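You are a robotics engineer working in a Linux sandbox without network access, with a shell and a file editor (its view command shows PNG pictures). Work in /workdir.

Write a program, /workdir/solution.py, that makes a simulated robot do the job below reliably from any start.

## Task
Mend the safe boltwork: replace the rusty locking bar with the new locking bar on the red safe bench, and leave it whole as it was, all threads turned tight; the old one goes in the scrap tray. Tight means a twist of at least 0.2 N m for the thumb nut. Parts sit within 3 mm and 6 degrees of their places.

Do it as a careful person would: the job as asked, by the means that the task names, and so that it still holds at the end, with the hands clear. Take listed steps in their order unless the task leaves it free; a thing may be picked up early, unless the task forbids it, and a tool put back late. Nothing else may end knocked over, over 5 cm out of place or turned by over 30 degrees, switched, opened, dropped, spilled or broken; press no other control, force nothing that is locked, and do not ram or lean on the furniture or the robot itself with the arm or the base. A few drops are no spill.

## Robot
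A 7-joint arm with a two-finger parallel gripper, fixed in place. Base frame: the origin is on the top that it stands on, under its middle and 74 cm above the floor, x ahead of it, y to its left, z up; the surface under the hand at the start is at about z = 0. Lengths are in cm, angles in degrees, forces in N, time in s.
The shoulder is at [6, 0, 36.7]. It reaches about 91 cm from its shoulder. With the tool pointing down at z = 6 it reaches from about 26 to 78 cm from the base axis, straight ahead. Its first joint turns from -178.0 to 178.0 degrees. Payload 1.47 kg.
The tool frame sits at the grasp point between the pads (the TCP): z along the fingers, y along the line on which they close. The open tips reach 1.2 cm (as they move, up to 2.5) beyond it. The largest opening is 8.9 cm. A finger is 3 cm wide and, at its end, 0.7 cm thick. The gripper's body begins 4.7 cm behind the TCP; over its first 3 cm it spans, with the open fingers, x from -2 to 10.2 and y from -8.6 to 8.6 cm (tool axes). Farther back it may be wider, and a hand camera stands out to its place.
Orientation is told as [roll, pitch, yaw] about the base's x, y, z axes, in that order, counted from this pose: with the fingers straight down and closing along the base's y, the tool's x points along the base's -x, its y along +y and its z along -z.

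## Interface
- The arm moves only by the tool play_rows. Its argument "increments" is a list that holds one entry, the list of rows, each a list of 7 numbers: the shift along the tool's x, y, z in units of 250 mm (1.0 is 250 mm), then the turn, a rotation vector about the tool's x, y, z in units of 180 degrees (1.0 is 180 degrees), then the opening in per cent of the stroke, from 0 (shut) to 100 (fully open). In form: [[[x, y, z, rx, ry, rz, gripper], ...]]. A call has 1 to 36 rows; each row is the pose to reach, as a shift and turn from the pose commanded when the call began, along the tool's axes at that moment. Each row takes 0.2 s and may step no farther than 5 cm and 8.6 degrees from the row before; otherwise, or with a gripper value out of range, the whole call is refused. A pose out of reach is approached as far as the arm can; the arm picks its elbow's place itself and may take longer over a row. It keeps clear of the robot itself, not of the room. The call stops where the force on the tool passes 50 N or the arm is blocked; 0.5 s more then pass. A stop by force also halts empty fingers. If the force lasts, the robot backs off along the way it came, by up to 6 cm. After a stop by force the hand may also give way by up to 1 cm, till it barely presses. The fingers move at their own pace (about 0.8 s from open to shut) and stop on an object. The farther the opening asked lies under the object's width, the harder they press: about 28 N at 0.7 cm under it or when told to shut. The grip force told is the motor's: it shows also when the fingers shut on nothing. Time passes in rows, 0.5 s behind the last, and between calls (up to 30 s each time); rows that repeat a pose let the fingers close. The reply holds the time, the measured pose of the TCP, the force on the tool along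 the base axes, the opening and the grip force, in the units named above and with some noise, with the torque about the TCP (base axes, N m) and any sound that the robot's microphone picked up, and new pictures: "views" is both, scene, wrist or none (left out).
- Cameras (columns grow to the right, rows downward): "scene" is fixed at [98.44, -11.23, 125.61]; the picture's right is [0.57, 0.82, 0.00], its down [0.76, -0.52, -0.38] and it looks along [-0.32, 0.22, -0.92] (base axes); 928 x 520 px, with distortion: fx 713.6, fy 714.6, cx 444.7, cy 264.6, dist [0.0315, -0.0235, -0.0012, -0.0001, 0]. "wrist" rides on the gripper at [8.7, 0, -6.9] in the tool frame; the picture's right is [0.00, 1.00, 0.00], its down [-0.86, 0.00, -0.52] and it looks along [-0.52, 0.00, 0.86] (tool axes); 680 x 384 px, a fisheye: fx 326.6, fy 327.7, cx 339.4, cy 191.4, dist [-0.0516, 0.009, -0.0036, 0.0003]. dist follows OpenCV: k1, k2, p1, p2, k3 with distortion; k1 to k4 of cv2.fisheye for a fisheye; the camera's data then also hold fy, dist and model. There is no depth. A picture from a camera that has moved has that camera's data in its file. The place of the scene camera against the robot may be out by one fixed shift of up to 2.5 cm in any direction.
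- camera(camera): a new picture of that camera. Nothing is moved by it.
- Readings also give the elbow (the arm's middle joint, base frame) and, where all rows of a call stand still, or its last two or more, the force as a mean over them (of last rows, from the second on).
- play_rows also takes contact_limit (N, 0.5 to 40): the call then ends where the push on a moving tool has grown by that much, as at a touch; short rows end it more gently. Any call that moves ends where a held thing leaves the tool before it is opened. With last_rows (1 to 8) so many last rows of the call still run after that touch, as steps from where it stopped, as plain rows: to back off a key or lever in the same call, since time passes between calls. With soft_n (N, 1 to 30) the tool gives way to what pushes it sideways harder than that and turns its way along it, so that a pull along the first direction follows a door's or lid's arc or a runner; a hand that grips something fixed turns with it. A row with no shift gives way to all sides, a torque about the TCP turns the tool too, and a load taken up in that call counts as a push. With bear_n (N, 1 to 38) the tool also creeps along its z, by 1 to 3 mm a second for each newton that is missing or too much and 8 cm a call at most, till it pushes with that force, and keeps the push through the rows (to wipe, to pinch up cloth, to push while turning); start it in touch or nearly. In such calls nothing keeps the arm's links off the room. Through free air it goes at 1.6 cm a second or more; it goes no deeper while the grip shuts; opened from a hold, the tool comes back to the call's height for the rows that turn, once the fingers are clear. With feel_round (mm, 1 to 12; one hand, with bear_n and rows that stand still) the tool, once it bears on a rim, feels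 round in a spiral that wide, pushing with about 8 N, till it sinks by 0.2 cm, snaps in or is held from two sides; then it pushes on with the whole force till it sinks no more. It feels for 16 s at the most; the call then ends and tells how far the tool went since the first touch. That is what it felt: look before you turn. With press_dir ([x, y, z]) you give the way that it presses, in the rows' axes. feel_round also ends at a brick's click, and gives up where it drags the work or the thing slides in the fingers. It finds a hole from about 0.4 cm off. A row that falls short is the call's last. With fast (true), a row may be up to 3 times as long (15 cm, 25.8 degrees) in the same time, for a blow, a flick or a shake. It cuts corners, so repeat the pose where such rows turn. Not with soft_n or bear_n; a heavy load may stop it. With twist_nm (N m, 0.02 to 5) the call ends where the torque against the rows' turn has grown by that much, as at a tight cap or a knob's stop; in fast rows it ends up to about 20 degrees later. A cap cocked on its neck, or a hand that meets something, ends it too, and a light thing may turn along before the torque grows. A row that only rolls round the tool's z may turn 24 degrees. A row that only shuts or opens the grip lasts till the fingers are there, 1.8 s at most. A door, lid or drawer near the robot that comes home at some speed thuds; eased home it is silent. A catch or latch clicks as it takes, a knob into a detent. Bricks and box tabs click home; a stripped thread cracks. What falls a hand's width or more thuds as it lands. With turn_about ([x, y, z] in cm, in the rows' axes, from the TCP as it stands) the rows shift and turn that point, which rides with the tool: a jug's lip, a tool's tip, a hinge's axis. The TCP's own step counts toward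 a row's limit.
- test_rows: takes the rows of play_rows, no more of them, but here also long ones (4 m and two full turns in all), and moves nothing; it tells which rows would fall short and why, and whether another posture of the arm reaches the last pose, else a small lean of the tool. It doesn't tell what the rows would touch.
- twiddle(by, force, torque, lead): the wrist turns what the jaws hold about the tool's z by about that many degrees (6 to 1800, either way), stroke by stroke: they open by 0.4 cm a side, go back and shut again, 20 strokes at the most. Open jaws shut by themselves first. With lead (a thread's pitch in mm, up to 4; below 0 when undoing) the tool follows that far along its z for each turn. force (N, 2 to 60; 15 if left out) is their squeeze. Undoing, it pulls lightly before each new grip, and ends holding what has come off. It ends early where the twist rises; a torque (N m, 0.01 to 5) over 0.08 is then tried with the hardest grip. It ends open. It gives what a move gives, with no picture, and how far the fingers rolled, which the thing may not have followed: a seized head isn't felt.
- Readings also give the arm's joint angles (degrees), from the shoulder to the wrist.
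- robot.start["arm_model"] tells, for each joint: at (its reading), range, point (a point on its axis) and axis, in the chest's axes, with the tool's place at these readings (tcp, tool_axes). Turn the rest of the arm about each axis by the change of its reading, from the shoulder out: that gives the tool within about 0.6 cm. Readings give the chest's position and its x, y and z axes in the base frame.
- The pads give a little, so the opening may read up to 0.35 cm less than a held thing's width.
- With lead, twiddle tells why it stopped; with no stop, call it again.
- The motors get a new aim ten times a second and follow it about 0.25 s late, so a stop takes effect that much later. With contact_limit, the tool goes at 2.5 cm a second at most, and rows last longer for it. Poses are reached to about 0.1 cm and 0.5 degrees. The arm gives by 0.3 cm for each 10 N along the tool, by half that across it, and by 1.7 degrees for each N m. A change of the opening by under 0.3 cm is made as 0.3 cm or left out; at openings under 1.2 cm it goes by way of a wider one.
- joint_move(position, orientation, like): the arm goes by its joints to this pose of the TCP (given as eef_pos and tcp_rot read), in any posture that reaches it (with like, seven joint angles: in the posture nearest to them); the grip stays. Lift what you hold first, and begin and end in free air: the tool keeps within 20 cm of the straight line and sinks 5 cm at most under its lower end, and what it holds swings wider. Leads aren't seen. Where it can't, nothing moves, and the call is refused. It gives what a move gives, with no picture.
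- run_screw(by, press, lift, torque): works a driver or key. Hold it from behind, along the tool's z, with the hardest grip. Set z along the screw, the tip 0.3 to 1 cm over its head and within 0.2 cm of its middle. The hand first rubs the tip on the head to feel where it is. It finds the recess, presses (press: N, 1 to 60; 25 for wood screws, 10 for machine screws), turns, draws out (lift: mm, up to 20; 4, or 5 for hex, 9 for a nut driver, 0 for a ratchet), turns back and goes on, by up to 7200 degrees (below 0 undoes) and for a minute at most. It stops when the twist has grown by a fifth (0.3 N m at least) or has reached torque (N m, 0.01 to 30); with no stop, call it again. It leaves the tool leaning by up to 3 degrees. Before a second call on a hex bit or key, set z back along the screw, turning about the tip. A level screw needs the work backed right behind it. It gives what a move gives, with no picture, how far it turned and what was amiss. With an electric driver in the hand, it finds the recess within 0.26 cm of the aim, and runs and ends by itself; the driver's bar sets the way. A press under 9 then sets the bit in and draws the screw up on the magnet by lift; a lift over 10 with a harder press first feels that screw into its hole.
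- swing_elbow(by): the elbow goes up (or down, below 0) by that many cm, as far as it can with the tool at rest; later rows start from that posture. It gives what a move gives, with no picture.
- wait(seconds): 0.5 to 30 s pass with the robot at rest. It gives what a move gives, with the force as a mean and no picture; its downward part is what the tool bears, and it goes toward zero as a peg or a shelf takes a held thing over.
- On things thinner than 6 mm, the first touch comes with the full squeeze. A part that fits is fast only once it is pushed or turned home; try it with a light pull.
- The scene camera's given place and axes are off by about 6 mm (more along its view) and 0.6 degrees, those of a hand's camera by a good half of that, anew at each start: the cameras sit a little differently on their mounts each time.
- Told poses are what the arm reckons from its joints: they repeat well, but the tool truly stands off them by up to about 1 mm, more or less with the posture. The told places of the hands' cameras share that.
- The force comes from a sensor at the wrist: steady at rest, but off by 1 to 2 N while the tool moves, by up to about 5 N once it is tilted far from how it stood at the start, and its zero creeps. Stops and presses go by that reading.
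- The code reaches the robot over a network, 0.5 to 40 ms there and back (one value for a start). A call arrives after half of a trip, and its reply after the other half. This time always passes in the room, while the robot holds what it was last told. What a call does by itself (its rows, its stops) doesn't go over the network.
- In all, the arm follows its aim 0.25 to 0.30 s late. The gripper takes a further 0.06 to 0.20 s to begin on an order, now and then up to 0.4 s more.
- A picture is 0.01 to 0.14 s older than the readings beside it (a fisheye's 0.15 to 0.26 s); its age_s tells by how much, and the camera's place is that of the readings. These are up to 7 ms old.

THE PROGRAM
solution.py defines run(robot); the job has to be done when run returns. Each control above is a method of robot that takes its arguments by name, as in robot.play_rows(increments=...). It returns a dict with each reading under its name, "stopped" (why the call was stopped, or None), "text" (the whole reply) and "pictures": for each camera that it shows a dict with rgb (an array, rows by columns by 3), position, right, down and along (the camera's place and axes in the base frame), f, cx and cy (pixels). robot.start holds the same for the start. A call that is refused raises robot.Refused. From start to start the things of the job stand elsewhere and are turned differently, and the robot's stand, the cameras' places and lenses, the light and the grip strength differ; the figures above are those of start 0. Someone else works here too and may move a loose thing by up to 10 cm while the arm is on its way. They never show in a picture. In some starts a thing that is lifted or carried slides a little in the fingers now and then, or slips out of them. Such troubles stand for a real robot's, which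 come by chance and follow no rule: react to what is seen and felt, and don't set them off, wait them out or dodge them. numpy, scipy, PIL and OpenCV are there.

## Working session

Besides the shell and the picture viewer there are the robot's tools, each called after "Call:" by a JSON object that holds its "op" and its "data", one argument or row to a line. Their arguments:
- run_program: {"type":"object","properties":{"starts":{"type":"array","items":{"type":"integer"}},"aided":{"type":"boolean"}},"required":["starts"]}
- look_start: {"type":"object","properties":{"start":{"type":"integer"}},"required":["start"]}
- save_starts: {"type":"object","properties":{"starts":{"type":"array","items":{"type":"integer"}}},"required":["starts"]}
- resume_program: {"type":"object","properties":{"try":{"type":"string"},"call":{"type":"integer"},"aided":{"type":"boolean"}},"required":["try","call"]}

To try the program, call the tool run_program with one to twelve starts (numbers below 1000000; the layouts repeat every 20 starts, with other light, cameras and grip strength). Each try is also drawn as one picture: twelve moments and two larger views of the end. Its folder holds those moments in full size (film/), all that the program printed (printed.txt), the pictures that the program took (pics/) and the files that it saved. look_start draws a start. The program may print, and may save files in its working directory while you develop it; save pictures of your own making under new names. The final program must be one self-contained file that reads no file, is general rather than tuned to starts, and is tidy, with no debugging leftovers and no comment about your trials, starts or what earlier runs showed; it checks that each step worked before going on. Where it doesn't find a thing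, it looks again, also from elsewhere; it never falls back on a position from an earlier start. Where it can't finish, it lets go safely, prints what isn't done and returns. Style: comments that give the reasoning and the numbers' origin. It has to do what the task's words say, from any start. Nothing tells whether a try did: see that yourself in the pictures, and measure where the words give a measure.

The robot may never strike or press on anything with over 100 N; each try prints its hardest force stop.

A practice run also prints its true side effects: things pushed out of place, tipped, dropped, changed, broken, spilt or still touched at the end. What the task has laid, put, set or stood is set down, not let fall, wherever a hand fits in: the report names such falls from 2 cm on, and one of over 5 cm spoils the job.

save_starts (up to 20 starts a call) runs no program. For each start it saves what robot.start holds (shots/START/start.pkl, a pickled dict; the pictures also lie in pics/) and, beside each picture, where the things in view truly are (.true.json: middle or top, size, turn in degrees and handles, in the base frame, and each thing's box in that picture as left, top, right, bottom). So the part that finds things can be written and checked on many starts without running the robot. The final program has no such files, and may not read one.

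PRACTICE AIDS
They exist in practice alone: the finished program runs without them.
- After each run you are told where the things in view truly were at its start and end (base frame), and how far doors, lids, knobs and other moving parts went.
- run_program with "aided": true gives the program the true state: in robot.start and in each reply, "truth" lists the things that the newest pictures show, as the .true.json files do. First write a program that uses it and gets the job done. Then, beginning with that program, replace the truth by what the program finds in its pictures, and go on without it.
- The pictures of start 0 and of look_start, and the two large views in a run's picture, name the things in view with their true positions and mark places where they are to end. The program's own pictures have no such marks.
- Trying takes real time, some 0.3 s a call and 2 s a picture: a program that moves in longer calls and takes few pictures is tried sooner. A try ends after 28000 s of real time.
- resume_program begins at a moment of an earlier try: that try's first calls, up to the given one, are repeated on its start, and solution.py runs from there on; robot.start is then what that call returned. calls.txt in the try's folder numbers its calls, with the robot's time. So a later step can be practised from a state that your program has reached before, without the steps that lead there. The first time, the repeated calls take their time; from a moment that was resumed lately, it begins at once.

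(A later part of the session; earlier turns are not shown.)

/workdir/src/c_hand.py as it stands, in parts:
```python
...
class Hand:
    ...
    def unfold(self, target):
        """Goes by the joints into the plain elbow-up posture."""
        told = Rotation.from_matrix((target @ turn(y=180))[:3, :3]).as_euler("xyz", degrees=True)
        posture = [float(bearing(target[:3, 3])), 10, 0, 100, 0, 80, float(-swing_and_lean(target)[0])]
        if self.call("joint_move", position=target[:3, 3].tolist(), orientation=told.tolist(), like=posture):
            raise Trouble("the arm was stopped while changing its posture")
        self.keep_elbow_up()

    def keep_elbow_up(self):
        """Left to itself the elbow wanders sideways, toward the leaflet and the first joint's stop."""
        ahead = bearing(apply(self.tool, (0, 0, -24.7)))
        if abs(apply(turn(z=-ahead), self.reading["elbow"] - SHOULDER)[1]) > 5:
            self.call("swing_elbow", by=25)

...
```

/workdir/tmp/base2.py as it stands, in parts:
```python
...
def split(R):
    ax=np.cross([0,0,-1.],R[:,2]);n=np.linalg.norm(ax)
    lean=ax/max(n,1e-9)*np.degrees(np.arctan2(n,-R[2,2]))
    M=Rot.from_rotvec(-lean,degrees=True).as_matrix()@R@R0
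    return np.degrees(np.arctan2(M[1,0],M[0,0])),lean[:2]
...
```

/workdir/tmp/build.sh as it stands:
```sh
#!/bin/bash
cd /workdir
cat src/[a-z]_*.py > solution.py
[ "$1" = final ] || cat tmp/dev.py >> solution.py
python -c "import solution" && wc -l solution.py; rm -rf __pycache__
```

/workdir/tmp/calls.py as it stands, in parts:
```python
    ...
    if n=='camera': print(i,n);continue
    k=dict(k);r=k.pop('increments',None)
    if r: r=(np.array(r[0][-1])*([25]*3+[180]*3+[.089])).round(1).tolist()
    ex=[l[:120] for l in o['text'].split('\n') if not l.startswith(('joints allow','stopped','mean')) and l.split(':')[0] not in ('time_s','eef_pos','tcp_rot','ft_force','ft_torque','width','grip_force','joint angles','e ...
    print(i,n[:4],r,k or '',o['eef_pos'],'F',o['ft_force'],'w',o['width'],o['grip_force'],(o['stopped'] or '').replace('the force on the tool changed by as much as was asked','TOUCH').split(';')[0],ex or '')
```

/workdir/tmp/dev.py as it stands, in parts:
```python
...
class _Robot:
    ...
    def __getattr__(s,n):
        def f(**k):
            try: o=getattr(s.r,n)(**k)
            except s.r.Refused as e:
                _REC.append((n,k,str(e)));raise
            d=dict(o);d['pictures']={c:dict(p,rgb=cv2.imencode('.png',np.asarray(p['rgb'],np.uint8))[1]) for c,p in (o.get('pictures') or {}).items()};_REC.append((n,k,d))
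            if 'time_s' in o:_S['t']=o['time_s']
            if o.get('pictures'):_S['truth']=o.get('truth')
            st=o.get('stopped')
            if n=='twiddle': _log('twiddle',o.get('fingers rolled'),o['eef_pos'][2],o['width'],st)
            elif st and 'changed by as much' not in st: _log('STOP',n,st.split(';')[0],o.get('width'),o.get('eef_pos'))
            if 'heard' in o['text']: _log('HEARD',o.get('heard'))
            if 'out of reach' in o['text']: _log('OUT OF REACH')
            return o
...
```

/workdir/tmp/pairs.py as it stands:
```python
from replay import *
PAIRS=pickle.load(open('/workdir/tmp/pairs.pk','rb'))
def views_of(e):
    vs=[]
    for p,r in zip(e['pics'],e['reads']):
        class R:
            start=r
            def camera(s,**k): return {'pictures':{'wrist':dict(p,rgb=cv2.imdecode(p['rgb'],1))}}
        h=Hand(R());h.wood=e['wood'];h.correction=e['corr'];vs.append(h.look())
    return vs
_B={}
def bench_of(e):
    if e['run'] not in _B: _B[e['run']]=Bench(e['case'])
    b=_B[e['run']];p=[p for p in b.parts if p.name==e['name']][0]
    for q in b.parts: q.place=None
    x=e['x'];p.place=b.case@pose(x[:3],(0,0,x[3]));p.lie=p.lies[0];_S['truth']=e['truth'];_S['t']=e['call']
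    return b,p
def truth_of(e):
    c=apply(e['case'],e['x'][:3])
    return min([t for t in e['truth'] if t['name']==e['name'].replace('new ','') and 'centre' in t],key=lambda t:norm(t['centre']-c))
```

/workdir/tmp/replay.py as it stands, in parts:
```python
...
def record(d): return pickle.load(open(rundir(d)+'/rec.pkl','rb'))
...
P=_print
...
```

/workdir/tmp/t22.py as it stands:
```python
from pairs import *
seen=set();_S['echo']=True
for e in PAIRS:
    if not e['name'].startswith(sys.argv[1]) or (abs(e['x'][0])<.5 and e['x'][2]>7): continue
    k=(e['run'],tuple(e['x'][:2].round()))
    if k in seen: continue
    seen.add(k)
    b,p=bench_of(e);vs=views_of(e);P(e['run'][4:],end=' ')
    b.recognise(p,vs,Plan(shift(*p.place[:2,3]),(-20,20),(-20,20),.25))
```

```bash
cd /workdir/tmp && echo "__all__=[k for k in globals() if not k.startswith('__')]" >> pairs.py; python t22.py new | cut -c1-170; python t22.py thumb | awk 'NR%4==0 || !/truetilt 0/' | cut -c1-170;  python t22.py rusty | awk 'NR%3==0' | cut -c1-170
```

```text
start26 [0 188]  see new locking bar True 1.19(0.83)/0 0.81(0.81)/1 0.78(0.78)/2 [ -10.4  -11.3    1.  -169.2    0. ] err [ 0.13 -0.12 -0.05] yaw 1 truetilt 0 0.4
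start26 [0 201]  see new locking bar True 1.09(0.83)/1 1.04(0.78)/2 0.97(0.75)/0 [ -11.    -9.9    1.  -171.8   90. ] err [ 0.15 -0.21  0.  ] yaw 1 truetilt 90 0.2
start29 [0 214]  see new locking bar True 1.09(0.76)/0 0.86(0.84)/2 0.81(0.80)/1 [ -4.8  13.8   1.  150.9   0. ] err [-0.07 -0.09 -0.05] yaw -0 truetilt 0 0.2
start32 [0 183]  see new locking bar True 1.07(0.76)/0 0.75(0.79)/2 0.74(0.76)/1 [ 20.3 -14.4   1.2 -14.3   0. ] err [-0.04  0.04  0.19] yaw -0 truetilt 0 0.2
start36 [0 204]  see new locking bar True 1.10(0.82)/0 0.75(0.79)/1 0.70(0.77)/2 [  15.2  -11.5    1.4 -139.6    4. ] err [-0.07 -0.13  0.09] yaw -0 truetilt 5 0.2
start38 [0 182]  see new locking bar True 1.22(0.78)/0 0.82(0.75)/2 0.80(0.73)/1 [ -5.3 -14.    1.  104.1   0. ] err [-0.01 -0.03 -0.05] yaw -0 truetilt 0 0.2
start38 [0 218]  see new locking bar True 1.22(0.82)/0 0.81(0.78)/2 0.80(0.78)/1 [-34.5 -25.7   1.  107.7   0. ] err [-0.    0.05 -0.05] yaw 1 truetilt 0 0.2
start20 [0 165]  see new locking bar True 1.14(0.79)/0 0.74(0.77)/2 0.72(0.75)/1 [ -6.8 -13.3   1.2  19.2   3.3] err [0.12 0.19 0.2 ] yaw -0 truetilt 0 0.3
start21 [0 165]  see new locking bar True 1.13(0.79)/0 0.75(0.77)/2 0.74(0.77)/1 [ 11.  -11.4   1.  -42.1   0. ] err [ 0.07 -0.05 -0.05] yaw -0 truetilt 0 0.2
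start25 [0 165]  see new locking bar True 1.13(0.79)/0 0.87(0.79)/2 0.85(0.77)/1 [ 11.7 -12.8   1.4  95.7   4.1] err [-0.13 -0.16  0.05] yaw -1 truetilt 3 0.2
start25 [0 204]  see new locking bar True 1.17(0.77)/0 0.78(0.75)/2 0.77(0.75)/1 [ 16.6 -15.    1.    5.6   0. ] err [ 0.02 -0.17 -0.05] yaw 0 truetilt 0 0.3
start26 [0 169]  see new locking bar True 1.20(0.83)/0 0.82(0.81)/1 0.81(0.80)/2 [ -10.3  -11.3    1.  -169.2    0. ] err [ 0.13 -0.1  -0.05] yaw 1 truetilt 0 0.2
start26 [0 190]  see new locking bar True 1.17(0.78)/0 0.80(0.74)/1 0.79(0.74)/2 [ -3.   16.5   1.  177.5   0. ] err [ 0.16 -0.15 -0.05] yaw 0 truetilt 0 0.2
start26 [0 233]  see new locking bar True 1.10(0.80)/0 0.76(0.76)/2 0.74(0.77)/1 [  0.   16.5   1.  177.3   2.5] err [ 0.21 -0.09 -0.  ] yaw 0 truetilt 0 0.2
start26 [0 348]  see new locking bar True 1.15(0.81)/0 0.77(0.78)/2 0.77(0.77)/1 [  0.3  16.6   1.  177.3   2.3] err [ 0.16 -0.1  -0.04] yaw 0 truetilt 0 0.2
start27 [0 168]  see new locking bar True 1.22(0.78)/0 0.83(0.76)/2 0.83(0.76)/1 [ 20.2 -10.5   1.  -12.6   0. ] err [ 0.14  0.15 -0.05] yaw 1 truetilt 0 0.2
start27 [0 177]  see new locking bar True 1.17(0.79)/0 0.80(0.77)/1 0.78(0.76)/2 [ 11.1 -13.5   1.  -13.7   0. ] err [ 0.1   0.04 -0.05] yaw 0 truetilt 0 0.2
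start27 [0 181]  see new locking bar True 1.16(0.78)/0 0.78(0.77)/2 0.78(0.76)/1 [ 11.1 -13.4   1.  -13.5   0. ] err [ 0.05  0.12 -0.05] yaw 1 truetilt 0 0.2
start29 [0 165]  see new locking bar True 1.22(0.84)/0 0.88(0.84)/2 0.83(0.80)/1 [ -4.8  13.9   0.9 150.6   2.3] err [-0.02 -0.07 -0.15] yaw -1 truetilt 0 0.2
start30 [0 165]  see new locking bar True 1.15(0.77)/0 0.76(0.74)/2 0.76(0.71)/1 [ 16.8  -6.6   1.7 132.1   0. ] err [-0.07  0.19  0.1 ] yaw -3 truetilt 11 0.4
start30 [0 185]  see new locking bar True 1.29(0.86)/0 0.89(0.82)/1 0.88(0.82)/2 [-26.9 -18.    1.  123.4   0. ] err [ 0.04  0.02 -0.05] yaw 0 truetilt 0 0.2
start33 [0 165]  see new locking bar True 1.12(0.78)/0 0.77(0.76)/2 0.75(0.76)/1 [ -3.6 -14.9   1.  -48.9   0. ] err [ 0.11 -0.1  -0.05] yaw -1 truetilt 0 0.2
start35 [0 165]  see new locking bar True 1.18(0.79)/0 0.79(0.76)/2 0.77(0.75)/1 [  8.5  -8.    1.  -66.7   0. ] err [ 0.05  0.01 -0.05] yaw -1 truetilt 0 0.2
start36 [0 174]  see new locking bar True 1.12(0.82)/0 0.76(0.79)/2 0.75(0.78)/1 [  15.2  -11.4    1.5 -139.     4.3] err [-0.02 -0.14  0.22] yaw -0 truetilt 5 0.2
start37 [0 183]  see new locking bar True 1.03(0.73)/2 0.96(0.69)/1 0.88(0.61)/0 [ 13.7  -3.6   1.4 -37.6  90.5] err [-0.06  0.01 -0.12] yaw -0 truetilt 90 0.4
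start38 [0 165]  see new locking bar True 1.18(0.76)/0 0.79(0.74)/2 0.77(0.71)/1 [ -5.4 -14.    1.  104.7   0. ] err [-0.05 -0.02 -0.05] yaw 1 truetilt 0 0.2
start29 [0 90]  see thumb nut True 1.32(0.79)/0 1.04(0.82)/2 1.00(0.78)/1 [ -4.6 -18.    0.    1.6   0. ] err [-0.1  -0.06  0.  ] yaw 21 truetilt 0 0.3
start36 [0 69]  see thumb nut True 1.41(0.90)/0 1.10(0.90)/2 1.08(0.87)/1 [ -9.  -16.6   0.  -44.8   0. ] err [-0.04 -0.1   0.  ] yaw -88 truetilt 0 0.3
start20 [0 53]  see thumb nut True 1.45(0.91)/0 1.13(0.92)/2 1.11(0.88)/1 [-18.  -17.9  -0.  -52.5   0. ] err [-0.08  0.08  0.  ] yaw -23 truetilt 0 0.3
start25 [0 53]  see thumb nut True 1.43(0.87)/0 1.14(0.91)/2 1.05(0.83)/1 [ -6.  -16.6   0.    6.5   0. ] err [-0.17 -0.19  0.  ] yaw 22 truetilt 0 0.3
start27 [0 56]  see thumb nut True 1.41(0.90)/0 1.09(0.90)/2 1.05(0.87)/1 [ -6.  -16.5   0.  -47.5   0. ] err [0.08 0.1  0.  ] yaw 157 truetilt 0 0.3
start29 [0 267]  see thumb nut True 1.30(0.78)/0 1.05(0.82)/2 1.02(0.79)/1 [ -6.1 -16.6   0.    3.9   0. ] err [-0.09 -0.07  0.  ] yaw 22 truetilt 0 0.3
start33 [0 82]  see thumb nut True 1.39(0.89)/0 1.08(0.89)/2 1.04(0.86)/1 [ -9.  -24.   -0.  -46.2   0. ] err [0.05 0.03 0.  ] yaw -22 truetilt 0 0.3
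start36 [0 91]  see thumb nut True 1.42(0.91)/0 1.10(0.91)/2 1.07(0.87)/1 [-15.  -16.6   0.  -48.4   0. ] err [ 0.02 -0.02  0.  ] yaw 5 truetilt 0 0.3
start37 [0 71]  see thumb nut True 1.23(0.85)/1 0.99(0.67)/2 0.69(0.66)/0 [ -6.8 -16.6   1.3  -2.8  90. ] err [-0.05 -0.01  0.08] yaw 91 truetilt 90 0.3
start37 [0 352]  see thumb nut True 1.23(0.85)/1 0.95(0.71)/2 0.71(0.72)/0 [ -7.  -17.3   1.3  99.   90. ] err [-0.04 -0.02  0.08] yaw 90 truetilt 90 0.3
start37 [0 402]  see thumb nut True 1.28(0.86)/1 1.00(0.70)/2 0.73(0.70)/0 [ 13.3 -19.2   1.3  -1.1  90. ] err [-0.04 -0.07  0.08] yaw -89 truetilt 90 0.3
start38 [0 82]  see thumb nut True 1.43(0.90)/0 1.12(0.91)/2 1.06(0.85)/1 [  9.    4.5  -0.  -26.3   0. ] err [-0.01 -0.02  0.  ] yaw -22 truetilt 0 0.3
start29 [0 184]  see rusty locking bar True 1.28(0.84)/0 [-3.3 -0.1  6.1  0.1  0. ] err [-0.01 -0.08 -0.2 ] yaw -0 truetilt 0 0.1
start32 [0 179]  see rusty locking bar True 1.26(0.88)/0 0.94(0.76)/2 0.93(0.79)/1 [13.  10.6  1.4 54.   0. ] err [-0.05  0.06 -0.04] yaw 0 truetilt 0 0.2
start38 [0 152]  see rusty locking bar True 1.33(0.85)/0 [-3.2 -0.   6.2 -0.   0. ] err [-0.01 -0.08 -0.05] yaw -0 truetilt 0 0.1
start20 [0 161]  see rusty locking bar True 1.29(0.89)/0 0.90(0.76)/2 0.89(0.76)/1 [10.4  3.6  1.4 14.3  0. ] err [-0.07  0.1  -0.03] yaw 1 truetilt 0 0.3
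start25 [0 137]  see rusty locking bar True 1.31(0.87)/0 [-3.1 -0.2  6.3 -0.   0. ] err [-0.08 -0.19  0.03] yaw -0 truetilt 0 0.1
start26 [0 165]  see rusty locking bar True 1.18(0.85)/0 0.89(0.76)/2 0.88(0.78)/1 [14.9  6.7  1.3 51.2  2.4] err [ 0.27 -0.2  -0.11] yaw -1 truetilt 0 0.3
start29 [0 137]  see rusty locking bar True 1.28(0.84)/0 [-3.2 -0.1  6.1  0.1  0. ] err [ 0.01 -0.09 -0.12] yaw -0 truetilt 0 0.1
start30 [0 161]  see rusty locking bar True 1.26(0.88)/0 0.91(0.80)/1 0.89(0.78)/2 [12.   8.8  1.4 48.1  0. ] err [-0.02  0.02 -0.11] yaw -0 truetilt 0 0.3
start35 [0 137]  see rusty locking bar True 1.24(0.82)/0 [-3.2  0.   6.2 -0.2  0. ] err [-0.04  0.03 -0.05] yaw -0 truetilt 0 0.1
start36 [0 170]  see rusty locking bar True 1.28(0.89)/0 0.95(0.79)/2 0.95(0.79)/1 [ 9.6  6.   1.4 12.7  0. ] err [-0.   -0.05 -0.09] yaw -1 truetilt 0 0.3
start38 [0 137]  see rusty locking bar True 1.32(0.86)/0 [-3.2  0.   6.2 -0.1  0. ] err [ 0.   -0.06 -0.08] yaw 0 truetilt 0 0.1
```

```bash
cd /workdir && tmp/build.sh && cp -r src tmp/src_012
```

```text
1690 solution.py
```

Call:
{"op": "run_program", "data": {
  "starts": [45,46,50,57],
  "aided": true
}}

```text
start 45: the program ran to its end; ended at 1386 s after 366 calls; force stops 0; side effects: none; picture: runs/012_start45/film.png
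truly, at the start (base frame, cm): locking bar middle [48.2, -19.9, 6.9], turned -45.0 degrees; locking bar middle [53.2, -35.8, 2.0], turned 51.0 degrees; locking bar middle [55.3, -12.9, 6.9], turned -45.0 degrees; bolt carrier middle [46.8, -11.5, 7.6], turned -45.0 degrees; guide strap middle [54.0, -18.7, 7.6], turned -45.0 degrees; thumb nut middle [52.3, -20.4, 8.8], turned -45.0 degrees; thumb nut middle [55.8, -16.9, 8.8], turned -45.0 degrees; rusty locking bar middle [51.8, -16.4, 6.9], turned -45.0 degrees; scrap tray top [68.3, -19.2, 0.4], turned -151.0 degrees
truly, at the end (base frame, cm): locking bar middle [48.2, -19.9, 6.9], turned -45.0 degrees; locking bar middle [51.7, -16.4, 6.9], turned -45.0 degrees; locking bar middle [55.3, -12.9, 6.9], turned -45.0 degrees; bolt carrier middle [46.8, -11.6, 7.6], turned -45.0 degrees; guide strap middle [54.0, -18.7, 7.6], turned -45.0 degrees; thumb nut middle [52.3, -20.4, 8.8], turned 90.0 degrees; thumb nut middle [55.8, -16.9, 8.8], turned 129.0 degrees; rusty locking bar middle [68.3, -19.3, 2.1], turned 13.0 degrees; scrap tray top [68.3, -19.2, 0.4], turned -151.0 degrees; scrap tray middle [68.3, -19.2, 1.2], turned -151.0 degrees; leaflet middle [79.2, 8.5, 13.3], turned -48.0 degrees
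[242] Trying again: the guide strap is no longer where it was.
[337] Trying again: the hand was stopped short of its aim.
[365] The boltwork is mended.

start 46: the program ran to its end; ended at 1421 s after 378 calls; force stops 0; side effects: none; picture: runs/012_start46/film.png
truly, at the start (base frame, cm): locking bar middle [30.0, 48.2, 6.9], turned 90.0 degrees; locking bar middle [36.3, 41.1, 1.7], turned -80.0 degrees; locking bar middle [20.0, 48.2, 6.9], turned 90.0 degrees; bolt carrier middle [25.0, 41.3, 7.6], turned 90.0 degrees; guide strap middle [25.0, 51.4, 7.6], turned 90.0 degrees; thumb nut middle [27.5, 51.4, 8.8], turned 90.0 degrees; thumb nut middle [22.5, 51.4, 8.8], turned 90.0 degrees; rusty locking bar middle [25.0, 48.2, 6.9], turned 90.0 degrees; scrap tray top [18.2, 66.4, 0.4], turned 156.0 degrees
truly, at the end (base frame, cm): locking bar middle [30.0, 48.2, 6.9], turned 90.0 degrees; locking bar middle [25.0, 48.2, 6.9], turned 90.0 degrees; locking bar middle [20.0, 48.2, 6.9], turned 90.0 degrees; bolt carrier middle [25.1, 41.2, 7.6], turned 90.0 degrees; guide strap middle [25.0, 51.5, 7.6], turned 90.0 degrees; thumb nut middle [27.5, 51.4, 8.8], turned -108.0 degrees; thumb nut middle [22.5, 51.4, 8.8], turned 66.0 degrees; rusty locking bar middle [18.3, 66.4, 2.1], turned 142.0 degrees; scrap tray top [18.2, 66.4, 0.4], turned 156.0 degrees; scrap tray middle [18.2, 66.4, 1.2], turned 156.0 degrees; leaflet middle [-8.1, 50.8, 13.3], turned 91.0 degrees; motor block middle [50.0, 60.0, 1.1], turned 76.0 degrees
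[185] Trying again: the new locking bar can't be fitted from this grip.
[377] The boltwork is mended.

start 50: the program ran to its end; ended at 1357 s after 361 calls; force stops 0; side effects: none; picture: runs/012_start50/film.png
truly, at the start (base frame, cm): locking bar middle [58.8, 16.4, 6.9], turned 45.0 degrees; locking bar middle [74.2, 29.2, 2.2], turned 180.0 degrees; locking bar middle [51.8, 23.5, 6.9], turned 45.0 degrees; bolt carrier middle [50.4, 15.0, 7.6], turned 45.0 degrees; guide strap middle [57.5, 22.2, 7.6], turned 45.0 degrees; thumb nut middle [59.3, 20.5, 8.8], turned 45.0 degrees; thumb nut middle [55.8, 24.0, 8.8], turned 45.0 degrees; rusty locking bar middle [55.3, 20.0, 6.9], turned 45.0 degrees; scrap tray top [59.8, 37.0, 0.4], turned 108.0 degrees; leaflet middle [34.3, 48.0, 13.3], turned 41.0 degrees
truly, at the end (base frame, cm): locking bar middle [58.9, 16.5, 6.9], turned 45.0 degrees; locking bar middle [55.4, 20.0, 6.9], turned 46.0 degrees; locking bar middle [51.8, 23.5, 6.9], turned 45.0 degrees; bolt carrier middle [50.5, 15.1, 7.6], turned 45.0 degrees; guide strap middle [57.6, 22.3, 7.6], turned 45.0 degrees; thumb nut middle [59.3, 20.5, 8.8], turned 31.0 degrees; thumb nut middle [55.8, 24.0, 8.8], turned 51.0 degrees; rusty locking bar middle [59.9, 37.0, 2.1], turned 94.0 degrees; scrap tray top [59.8, 37.0, 0.4], turned 108.0 degrees; scrap tray middle [59.8, 37.0, 1.2], turned 108.0 degrees; leaflet middle [34.3, 48.0, 13.3], turned 41.0 degrees; motor block middle [81.3, 10.6, 1.1], turned 31.0 degrees
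[305] Trying again: the thumb nut is no longer where it was.
[360] The boltwork is mended.

start 57: the program ran to its end; ended at 1354 s after 372 calls; force stops 0; side effects: none; picture: runs/012_start57/film.png
truly, at the start (base frame, cm): locking bar middle [27.0, -41.1, 6.9], turned -45.0 degrees; locking bar middle [40.8, -52.0, 1.5], turned -82.0 degrees; locking bar middle [34.1, -34.1, 6.9], turned -45.0 degrees; bolt carrier middle [25.6, -32.7, 7.6], turned -45.0 degrees; guide strap middle [32.8, -39.9, 7.6], turned -45.0 degrees; thumb nut middle [31.1, -41.6, 8.8], turned -45.0 degrees; thumb nut middle [34.6, -38.1, 8.8], turned -45.0 degrees; rusty locking bar middle [30.6, -37.6, 6.9], turned -45.0 degrees; scrap tray top [47.9, -42.2, 0.4], turned 107.0 degrees; leaflet middle [50.1, -12.7, 13.3], turned -46.0 degrees; scrap tray middle [47.9, -42.2, 1.2], turned 107.0 degrees
truly, at the end (base frame, cm): locking bar middle [27.0, -41.1, 6.9], turned -45.0 degrees; locking bar middle [30.6, -37.6, 6.9], turned -45.0 degrees; locking bar middle [34.1, -34.1, 6.9], turned -45.0 degrees; bolt carrier middle [25.7, -32.8, 7.6], turned -45.0 degrees; guide strap middle [32.8, -39.9, 7.6], turned -45.0 degrees; thumb nut middle [31.1, -41.6, 8.8], turned 152.0 degrees; thumb nut middle [34.6, -38.1, 8.8], turned -15.0 degrees; rusty locking bar middle [47.9, -42.3, 2.1], turned -57.0 degrees; scrap tray top [47.9, -42.2, 0.4], turned 107.0 degrees; scrap tray middle [47.9, -42.2, 1.2], turned 107.0 degrees; leaflet middle [50.1, -12.7, 13.3], turned -46.0 degrees; motor block middle [21.2, -63.6, 1.1], turned -59.0 degrees
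[371] The boltwork is mended.
```

```bash
cd /workdir && cut -c1-175 runs/012_start45/log.txt | grep -v twiddle | tail -n +1 | sed 's/truetilt/tt/' | awk 'NR>28'; echo; grep -n -B8 -A14 "can't be fitted" runs/012_start46/log.txt | cut -c1-175
```

```text
[133 626]  held bolt carrier  [-0.02 -0.01  0.  ] turn 0.54 err [-0.07  0.19 -0.02] yaw 0 tt 0
[137 638]  lower bolt carrier -0.03 [-12.   18.   -0.   47.7   0. ]
[144 653] OUT OF REACH
[145 653]  see bolt carrier True 1.59(0.91)/0 [-12.1  18.1  -0.   48.4   0. ] err [-0.14  0.13 -0.05] yaw 1 tt 0 0.1
[149 660]  see scrap tray True 1.49(0.96)/0 [10.4  9.7 -0.  73.5  0. ] err [-0.06  0.18  0.  ] yaw -0 tt 0 0.1
[153 667]  see rusty locking bar True 1.31(0.86)/0 [-3.2  0.   6.2  0.   0. ] err [-0.05  0.14 -0.05] yaw 0 tt 0 0.1
[153 667]  grip rusty locking bar [-0.3  0.   1.7] [-0.  0.  0.] [0.08 3.4 ] 0.2
[157 674]  check rusty locking bar 0.89 0.03
[161 682]  held rusty locking bar  [ 0. -0. -0.] turn -0.0 err [0.03 0.16 0.02] yaw 1 tt 0
[166 691]  check scrap tray 0.95 0.04
[167 695]  lower rusty locking bar -0.02 [10.4  9.7  1.4 58.5  0. ]
[174 710]  see scrap tray True 1.49(0.95)/0 [10.4  9.7 -0.  73.5  0. ] err [-0.04  0.19  0.  ] yaw -0 tt 0 0.1
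[178 717]  see rusty locking bar True 1.20(0.85)/0 0.89(0.82)/2 0.88(0.82)/1 [10.5  9.7  1.3 58.6  0. ] err [ 0.03  0.24 -0.08] yaw 1 tt 0 0.3
[182 724]  see new locking bar True 1.24(0.81)/0 0.87(0.79)/2 0.86(0.78)/1 [ 11.4 -12.6   1.2  95.3   5.2] err [-0.03  0.28 -0.15] yaw -0 tt 3 0.2
[182 724]  grip new locking bar [-0.3  0.   1.7] [-0.  0.  0.] [0.29 3.4 ] 0.1
[186 732]  check new locking bar 0.61 0.17
[194 749]  held new locking bar  [-0.  0.  0.] turn -0.0 err [ 0.08  0.18 -0.12] yaw 0 tt 3
[196 755]  lower new locking bar -0.08 [-2.9  0.   6.2 -0.   0. ]
[208 778]  pinch (7.45, 90) True
[213 787]  see bolt carrier True 1.58(0.91)/0 [-12.1  18.1  -0.   48.4   0. ] err [-0.14  0.13 -0.05] yaw 1 tt 0 0.1
[213 787]  grip bolt carrier [-2.9  0.   2.6] [-0.  0.  0.] [0.  3.5] 0.0
[218 796]  check bolt carrier 0.9 0.04
[225 810]  held bolt carrier  [ 0.01 -0.03 -0.01] turn 0.16 err [0.02 0.18 0.05] yaw 0 tt 0
[227 816]  lower bolt carrier 0.01 [-7.6 -0.   7.2 -0.   0. ]
[234 827]  see bolt carrier True 1.28(0.72)/0 [-7.6 -0.   7.2 -0.1  0. ] err [-0.02  0.2  -0.02] yaw 0 tt 0 0.2
[238 835]  see guide strap True 1.54(0.83)/0 [ -7.5 -24.1  -0.  -94.9   0. ] err [ 0.03  0.14 -0.05] yaw 0 tt 0 0.1
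[238 835]  grip guide strap [-0.   0.   2.6] [-0. -0. 90.] [0.  3.6] 0.0
[242 842]  check guide strap 0.01 0.36
[242 842] ## Trying again: the guide strap is no longer where it was.
[247 852]  see guide strap True 1.41(0.80)/0 [-17.5 -24.   -0.  -95.1   0. ] err [-0.04  0.24 -0.05] yaw 0 tt 0 0.4
[251 858]  see guide strap True 1.51(0.81)/0 [-17.4 -24.   -0.  -95.1   0. ] err [ 0.04  0.17 -0.05] yaw 0 tt 0 0.1
[251 858]  grip guide strap [-0.    0.37  2.82] [-8.  8. 90.] [0.  3.6] 0.0
[255 865]  check guide strap 0.92 0.12
[262 879]  held guide strap  [ 0.03  0.02 -0.02] turn -0.06 err [-0.04  0.13  0.03] yaw 1 tt 0
[264 885]  lower guide strap -0.06 [ 0.  -0.   7.3 -0.   0. ]
[271 898]  see guide strap True 1.33(0.82)/0 [-0.  -0.   7.2 -0.2  0. ] err [-0.04  0.16  0.04] yaw -0 tt 0 0.1
[275 906]  see thumb nut True 1.44(0.90)/0 1.13(0.90)/2 1.07(0.86)/1 [  -6.1  -16.5   -0.  -174.2    0. ] err [-0.03  0.1   0.  ] yaw 68 tt 0 0.4
[275 906]  grip thumb nut [-0.   -0.    2.78] [ -0.  -0. 180.] [0. 4.] 0.6
[280 915]  check thumb nut 0.9 0.08
[289 931]  held thumb nut  [-0. -0.  0.] turn 0.0 err [-0.02  0.18 -0.05] yaw 67 tt 1
[291 936]  lower thumb nut 0.36 [   0.    -2.5    8.7 -150.     0. ]
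[292 953]  pressed [  -0.1   -2.4    8.6 -151.1    1.2]
[298 963]  see thumb nut True 1.33(0.77)/0 [  -0.1   -2.5    8.7 -151.4    0. ] err [-0.09  0.17  0.07] yaw 68 tt 0 0.1
[314 1134]  see thumb nut True 1.30(0.76)/0 [  -0.1   -2.5    8.  -151.3    0. ] err [-0.11  0.2  -0.  ] yaw 74 tt 0 0.1
[316 1139] OUT OF REACH
[319 1142]  see thumb nut True 1.36(0.87)/0 1.04(0.87)/2 0.99(0.80)/1 [   4.6  -15.    -0.  -173.7    0. ] err [-0.02  0.17  0.  ] yaw 23 tt 0 0.3
[319 1142]  grip thumb nut [-0.   -0.    2.78] [ -0.  -0. 180.] [0. 4.] 0.6
[324 1152]  check thumb nut 0.88 0.09
[332 1167]  held thumb nut  [0. 0. 0.] turn 0.0 err [-0.04  0.15  0.03] yaw 22 tt 0
[334 1172]  lower thumb nut 0.32 [   0.     2.5    8.7 -150.     0. ]
[335 1189]  pressed [  -0.     2.5    8.6 -150.3    1.3]
[337 1194] ## Trying again: the hand was stopped short of its aim.
[341 1199]  see thumb nut True 1.33(0.76)/0 [  -0.1    2.5    8.7 -150.2    0. ] err [-0.07  0.19  0.04] yaw 23 tt 0 0.1
[357 1370]  see thumb nut True 1.31(0.76)/0 [  -0.1    2.5    8.  -150.3    0. ] err [-0.05  0.2  -0.  ] yaw 36 tt 0 0.1
[361 1377]  see scrap tray True 1.49(0.95)/0 [10.4  9.7 -0.  73.6  0. ] err [-0.03  0.2   0.  ] yaw -0 tt 0 0.1
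[365 1384]  see rusty locking bar True 1.24(0.86)/0 0.86(0.75)/2 0.86(0.75)/1 [10.5  9.7  1.4 58.5  0. ] err [ 0.03  0.23 -0.03] yaw 1 tt 0 0.3
[365 1384] ## The boltwork is mended.

40-[159 640] OUT OF REACH
41-[162 643]  check scrap tray 0.91 0.02
42-[163 647]  lower rusty locking bar 0.05 [15.   6.6  1.4 51.2  0. ]
43-[170 662]  see scrap tray True 1.52(0.93)/0 [15.   6.6  0.  66.5  0. ] err [ 0.02 -0.1   0.  ] yaw 1 truetilt 0 0.1
44-[174 669]  see rusty locking bar True 1.27(0.88)/0 0.92(0.77)/1 0.90(0.75)/2 [15.   6.7  1.3 51.7  0. ] err [-0.12 -0.04 -0.12] yaw -0 truetilt 0 0.5
45-[178 676]  see new locking bar True 1.22(0.83)/0 0.82(0.81)/1 0.82(0.79)/2 [ -10.3  -11.3    1.  -169.3    0. ] err [-0.06  0.04 -0.05] yaw 1 truetilt 0 0.3
46-[178 676]  grip new locking bar [1.7  0.44 2.05] [  0.  19. 179.] [2.12 2.7 ] 2.2
47-[183 687]  check new locking bar 0.56 0.12
48:[185 691] ## Trying again: the new locking bar can't be fitted from this grip.
49-[188 698]  held new locking bar  [-0.  0. -0.] turn -0.0 err [-0.04 -0.02  0.04] yaw 0 truetilt 0
50-[192 709]  lower new locking bar 0.0 [ -24.   -28.5    1.  -150.2    0. ]
51-[200 726]  see new locking bar True 1.18(0.85)/0 0.80(0.82)/1 0.79(0.81)/2 [ -24.   -28.6    1.1 -149.3    2.9] err [-0.03 -0.01  0.01] yaw 1 truetilt 0 0.3
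52-[200 726]  grip new locking bar [-0.3  0.   1.7] [-0.  0.  0.] [0.3 3.4] 0.1
53-[204 736]  check new locking bar 0.8 0.06
54-[211 754] OUT OF REACH
55-[215 759]  held new locking bar  [ 0.  0. -0.] turn 0.0 err [-0.03 -0.06  0.08] yaw 0 truetilt 3
56-[217 765]  lower new locking bar 0.25 [-2.9 -0.   6.2 -0.   0. ]
57-[218 768]  pressed [-2.8 -0.1  6.3  0.2  1.5]
58-[230 791]  pinch (7.45, 90) True
59-[235 799]  see bolt carrier True 1.54(0.90)/0 [-26.9 -21.    0.  -58.7   0. ] err [ 0.    0.01 -0.05] yaw 1 truetilt 0 0.1
60-[235 799]  grip bolt carrier [-2.9  0.   2.6] [-0.  0.  0.] [0.  3.5] 0.0
61-[240 808]  check bolt carrier 0.93 0.06
62-[247 821]  held bolt carrier  [-0.01 -0.01  0.  ] turn 0.16 err [-0.02  0.01  0.03] yaw 1 truetilt 0
```

View /workdir/runs/012_start45/film.png

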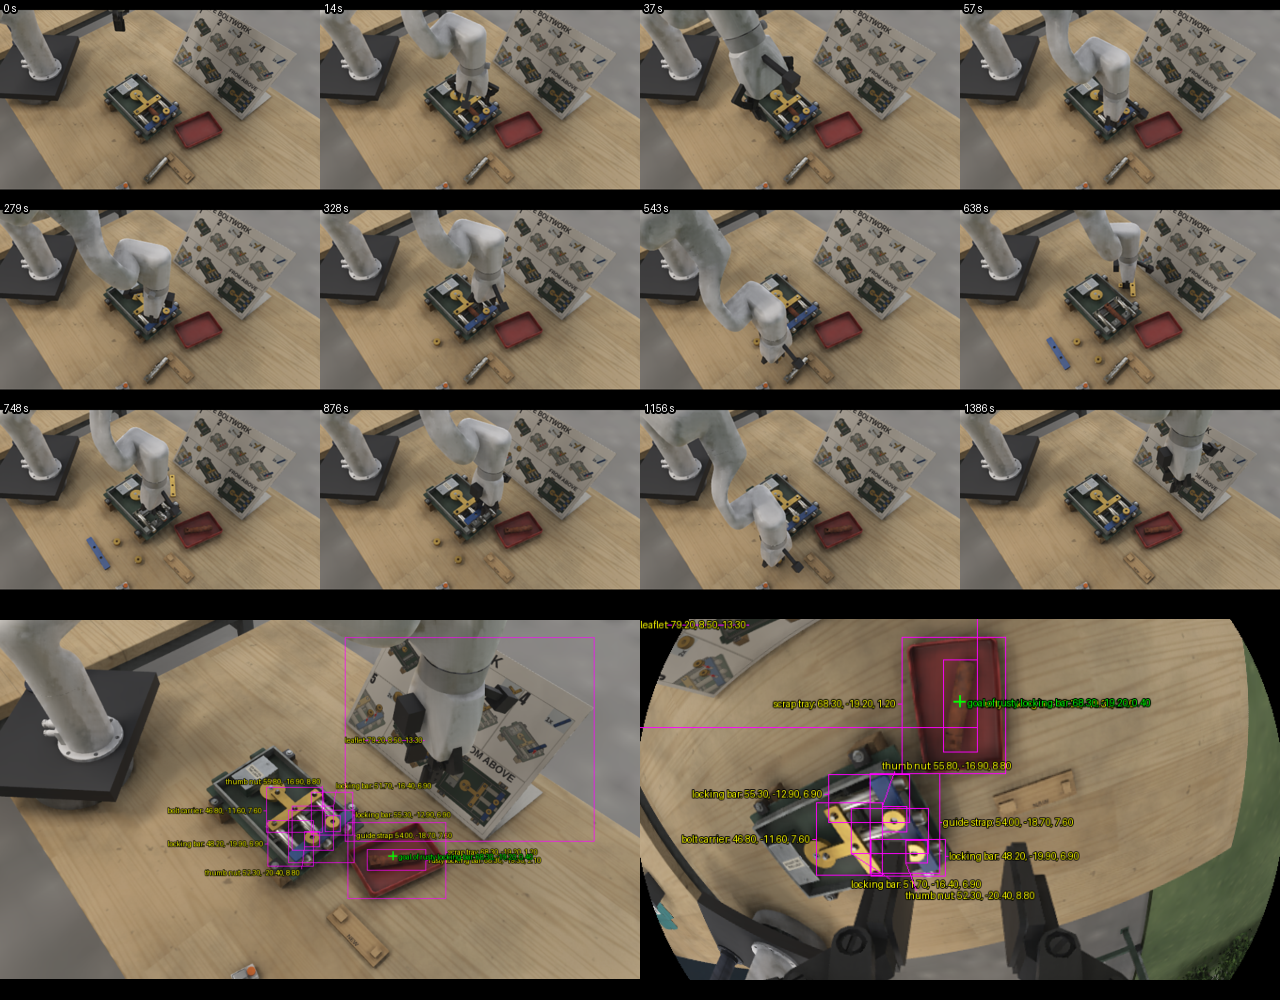

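```bash
cd /workdir/tmp && cat calls.py; python calls.py 012_start45 332 339; python calls.py 012_start45 289 295; python - <<'E'
from replay import *
for d in ['012_start45','012_start46','012_start50','012_start57']:
    rec=record(d)[1]
    for i,(n,k,o) in enumerate(rec):
        if isinstance(o,str): P(d,i+1,n,'REFUSED',o);continue
        if 'out of reach' in o['text']:
            t=o['text'];j=t.index('out of reach');P(d,i+1,n,len(k['increments'][0]),t[max(0,j-100):j+160].replace('\n',' | '),o['joint angles'])
    P(d,'swings',[ (i+1) for i,r in enumerate(rec) if r[0]=='swing_elbow'],'unfold',[ (i+1) for i,r in enumerate(rec) if r[0]=='joint_move'])
P(record('012_start45')[1][334][2]['text'])
E
```

```text
import sys,glob,pickle,numpy as np
d,a,b=sys.argv[1],int(sys.argv[2]),int(sys.argv[3])
rec=pickle.load(open(glob.glob(f'/workdir/runs/{d}')[0]+'/rec.pkl','rb'))[1]
for i in range(a,b+1):
    n,k,o=rec[i-1]
    if isinstance(o,str): print(i,n,o);continue
    if n=='camera': print(i,n);continue
    k=dict(k);r=k.pop('increments',None)
    if r: r=(np.array(r[0][-1])*([25]*3+[180]*3+[.089])).round(1).tolist()
    ex=[l[:120] for l in o['text'].split('\n') if not l.startswith(('joints allow','stopped','mean')) and l.split(':')[0] not in ('time_s','eef_pos','tcp_rot','ft_force','ft_torque','width','grip_force','joint angles','elbow','chest position','chest axes')]
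    print(i,n[:4],r,k or '',o['eef_pos'],'F',o['ft_force'],'w',o['width'],o['grip_force'],(o['stopped'] or '').replace('the force on the tool changed by as much as was asked','TOUCH').split(';')[0],ex or '')
332 camera
333 play [0.0, 0.0, -0.0, 0.2, 0.0, -0.0, 0.0] {'contact_limit': 4.0} [55.78, -16.75, 14.27] F [0.0, -0.5, -0.7] w 2.39 28.0  
334 play [0.0, -0.0, 3.9, -0.0, -0.0, -0.0, 0.0] {'contact_limit': 4.0} [55.82, -16.77, 11.81] F [-0.1, -0.2, -0.6] w 2.39 27.9 stopped in row 15: TOUCH 
335 play [0.0, -0.0, 0.0, -0.0, -0.0, -0.0, 0.0] {'bear_n': 7, 'press_dir': [1.227891944697424e-16, -0.003490651415223733, 0.999993907657791], 'feel_round': 4} [55.72, -16.71, 11.41] F [0.5, 1.3, 7.0] w 2.39 28.0  ['the tool went since the first touch: [-0.05, 0.01, -0.06]']
336 play [-0.0, -0.0, 0.0, -0.0, -0.0, -0.0, 4.0]  [55.72, -16.7, 11.41] F [0.0, -0.3, 0.0] w 3.99 0.0  
337 play [0.0, -0.0, -3.5, -0.0, 0.0, -0.0, 4.0] {'contact_limit': 10} [55.41, -16.71, 14.4] F [0.0, -0.2, 0.1] w 3.99 0.0  
338 play [0.1, -0.3, -1.1, -0.2, -0.8, 43.5, 4.0]  [55.48, -16.4, 15.56] F [0.1, -0.2, 0.0] w 3.99 0.1  
339 camera
289 camera
290 play [-0.0, -0.0, 0.0, -0.3, -0.1, -0.0, 0.0] {'contact_limit': 4.0} [52.27, -20.32, 14.37] F [0.3, -0.5, -0.6] w 2.39 27.4  
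291 play [-0.0, -0.0, 3.9, 0.0, 0.0, -0.0, 0.0] {'contact_limit': 4.0} [52.24, -20.28, 11.93] F [0.1, -0.5, -0.6] w 2.39 28.2 stopped in row 15: TOUCH 
292 play [-0.0, -0.0, 0.0, 0.0, 0.0, -0.0, 0.0] {'bear_n': 7, 'press_dir': [-0.005235963831419456, -0.0034906035662378137, 0.9999801999887293], 'feel_round': 4} [52.19, -20.22, 11.49] F [5.7, -1.0, -0.2] w 2.39 27.8  ['the tool went since the first touch: [-0.03, 0.0, -0.06]']
293 play [-0.0, -0.0, 0.0, 0.0, 0.0, -0.0, 4.0]  [52.19, -20.22, 11.49] F [0.4, -0.3, 0.2] w 4.03 0.1  
294 play [-0.0, 0.0, -3.5, -0.0, -0.0, -0.0, 4.0] {'contact_limit': 10} [51.77, -20.2, 14.91] F [0.2, -0.5, -0.1] w 4.03 0.0  
295 play [0.2, -0.4, -0.6, -0.7, -1.0, 47.7, 4.0]  [52.17, -19.91, 15.53] F [0.3, -0.5, -0.1] w 4.03 0.0  Traceback (most recent call last):
  File "<stdin>", line 7, in <module>
KeyError: 'increments'
```

```bash
cd /workdir/tmp && cat > t23.py <<'E'
from replay import *
for d in sorted(x.split('/')[-1] for x in glob.glob('/workdir/runs/'+sys.argv[1])):
    rec=record(d)[1]
    for i,(n,k,o) in enumerate(rec):
        if isinstance(o,str): P(d,i+1,n,'REFUSED',o);continue
        if 'out of reach' in o['text']:
            P(d,i+1,n,[l[:150] for l in o['text'].split('\n') if 'out of reach' in l],np.round(o['joint angles']))
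    P(d,'swings',[ (i+1) for i,r in enumerate(rec) if r[0]=='swing_elbow'],'unfold',[ (i+1) for i,r in enumerate(rec) if r[0]=='joint_move'])
E
python t23.py '012*'
```

```text
012_start45 16 swing_elbow ['out of reach, approached as far as the arm can: row 1'] [-42.  19.  23. 128. -12.  36. -72.]
012_start45 19 swing_elbow ['out of reach, approached as far as the arm can: row 1'] [-20. -22.  17. 142.  12.  35.  -9.]
012_start45 26 swing_elbow ['out of reach, approached as far as the arm can: row 1'] [-25. -46. -14. 156. -16.  46.  12.]
012_start45 48 swing_elbow ['out of reach, approached as far as the arm can: row 1'] [ -6.  42. -24. 100.  23.  43. 152.]
012_start45 50 swing_elbow ['out of reach, approached as far as the arm can: row 1'] [-25.  39. -16. 107.  17.  36. 142.]
012_start45 66 swing_elbow ['out of reach, approached as far as the arm can: row 1'] [-36.  26.  18. 116. -12.  41. -32.]
012_start45 84 swing_elbow ['out of reach, approached as far as the arm can: row 1'] [-11.  42. -12.  95.  12.  44. 159.]
012_start45 100 swing_elbow ['out of reach, approached as far as the arm can: row 1'] [-34.  24.  13. 119.  -9.  38. -34.]
012_start45 144 swing_elbow ['out of reach, approached as far as the arm can: row 1'] [ -5.  25.   8. 117.  -6.  38. -36.]
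012_start45 316 swing_elbow ['out of reach, approached as far as the arm can: row 1'] [-27.  25. -12. 118.   8.  38.  35.]
012_start45 swings [16, 19, 26, 48, 50, 66, 84, 100, 144, 316] unfold [3]
012_start46 14 swing_elbow ['out of reach, approached as far as the arm can: row 1'] [ 62.  22.   7. 121.  -4.  37.   3.]
012_start46 19 swing_elbow ['out of reach, approached as far as the arm can: row 1'] [ 61. -37.  15. 152.  15.  40. -12.]
012_start46 30 swing_elbow ['out of reach, approached as far as the arm can: row 1'] [ 49.  31.  20. 108. -15.  44. -30.]
012_start46 59 swing_elbow ['out of reach, approached as far as the arm can: row 1'] [ 41.  36.  11. 100.  -9.  45. -34.]
012_start46 92 swing_elbow ['out of reach, approached as far as the arm can: row 1'] [ 45.  45.  14.  84. -13.  52. -33.]
012_start46 159 swing_elbow ['out of reach, approached as far as the arm can: row 1'] [ 64.  62.  25.  68. -26.  56. -49.]
012_start46 211 swing_elbow ['out of reach, approached as far as the arm can: row 1'] [ 65.  41.  10.  89.  -8.  50. -14.]
012_start46 325 swing_elbow ['out of reach, approached as far as the arm can: row 1'] [ 58.  30.  10. 108.  -8.  42. -35.]
012_start46 368 swing_elbow ['out of reach, approached as far as the arm can: row 1'] [ 51.  28.  22. 112. -16.  42. -29.]
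012_start46 swings [14, 19, 30, 59, 92, 159, 211, 325, 368] unfold [3]
012_start50 16 swing_elbow ['out of reach, approached as far as the arm can: row 1'] [ -6.  29.  29. 115. -20.  42. -66.]
012_start50 19 swing_elbow ['out of reach, approached as far as the arm can: row 1'] [ 28. -33.   1. 150.   1.  38.  -1.]
012_start50 176 swing_elbow ['out of reach, approached as far as the arm can: row 1'] [  15.   55.   17.   73.  -35.   41. -131.]
012_start50 205 swing_elbow ['out of reach, approached as far as the arm can: row 1'] [-10.  25. -13. 118.   9.  38.  34.]
012_start50 swings [16, 19, 176, 205] unfold [3]
012_start57 4 swing_elbow ['out of reach, approached as far as the arm can: row 1'] [-37. -18. -16. 131.  -8.  41.   5.]
012_start57 11 swing_elbow ['out of reach, approached as far as the arm can: row 1'] [-22.  17. -22. 133. -31.  37. 120.]
012_start57 20 swing_elbow ['out of reach, approached as far as the arm can: row 1'] [-77. -50.  28. 154.  32.  52. -26.]
012_start57 27 swing_elbow ['out of reach, approached as far as the arm can: row 1'] [-98. -27.  13. 145.  10.  36.  -7.]
012_start57 32 swing_elbow ['out of reach, approached as far as the arm can: row 1'] [-95.  23.  36. 125. -21.  38. -25.]
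012_start57 144 swing_elbow ['out of reach, approached as far as the arm can: row 1'] [-63.  39.  21.  97. -18.  47. -29.]
012_start57 277 swing_elbow ['out of reach, approached as far as the arm can: row 1'] [-72.  20.  16. 127.  -9.  34. -34.]
012_start57 317 swing_elbow ['out of reach, approached as far as the arm can: row 1'] [-45.  19. -14. 125.   8.  37.  35.]
012_start57 364 swing_elbow ['out of reach, approached as far as the arm can: row 1'] [-30.  38. -17.  97.  14.  47.  31.]
012_start57 swings [4, 11, 20, 27, 32, 144, 277, 317, 364] unfold [3]
```

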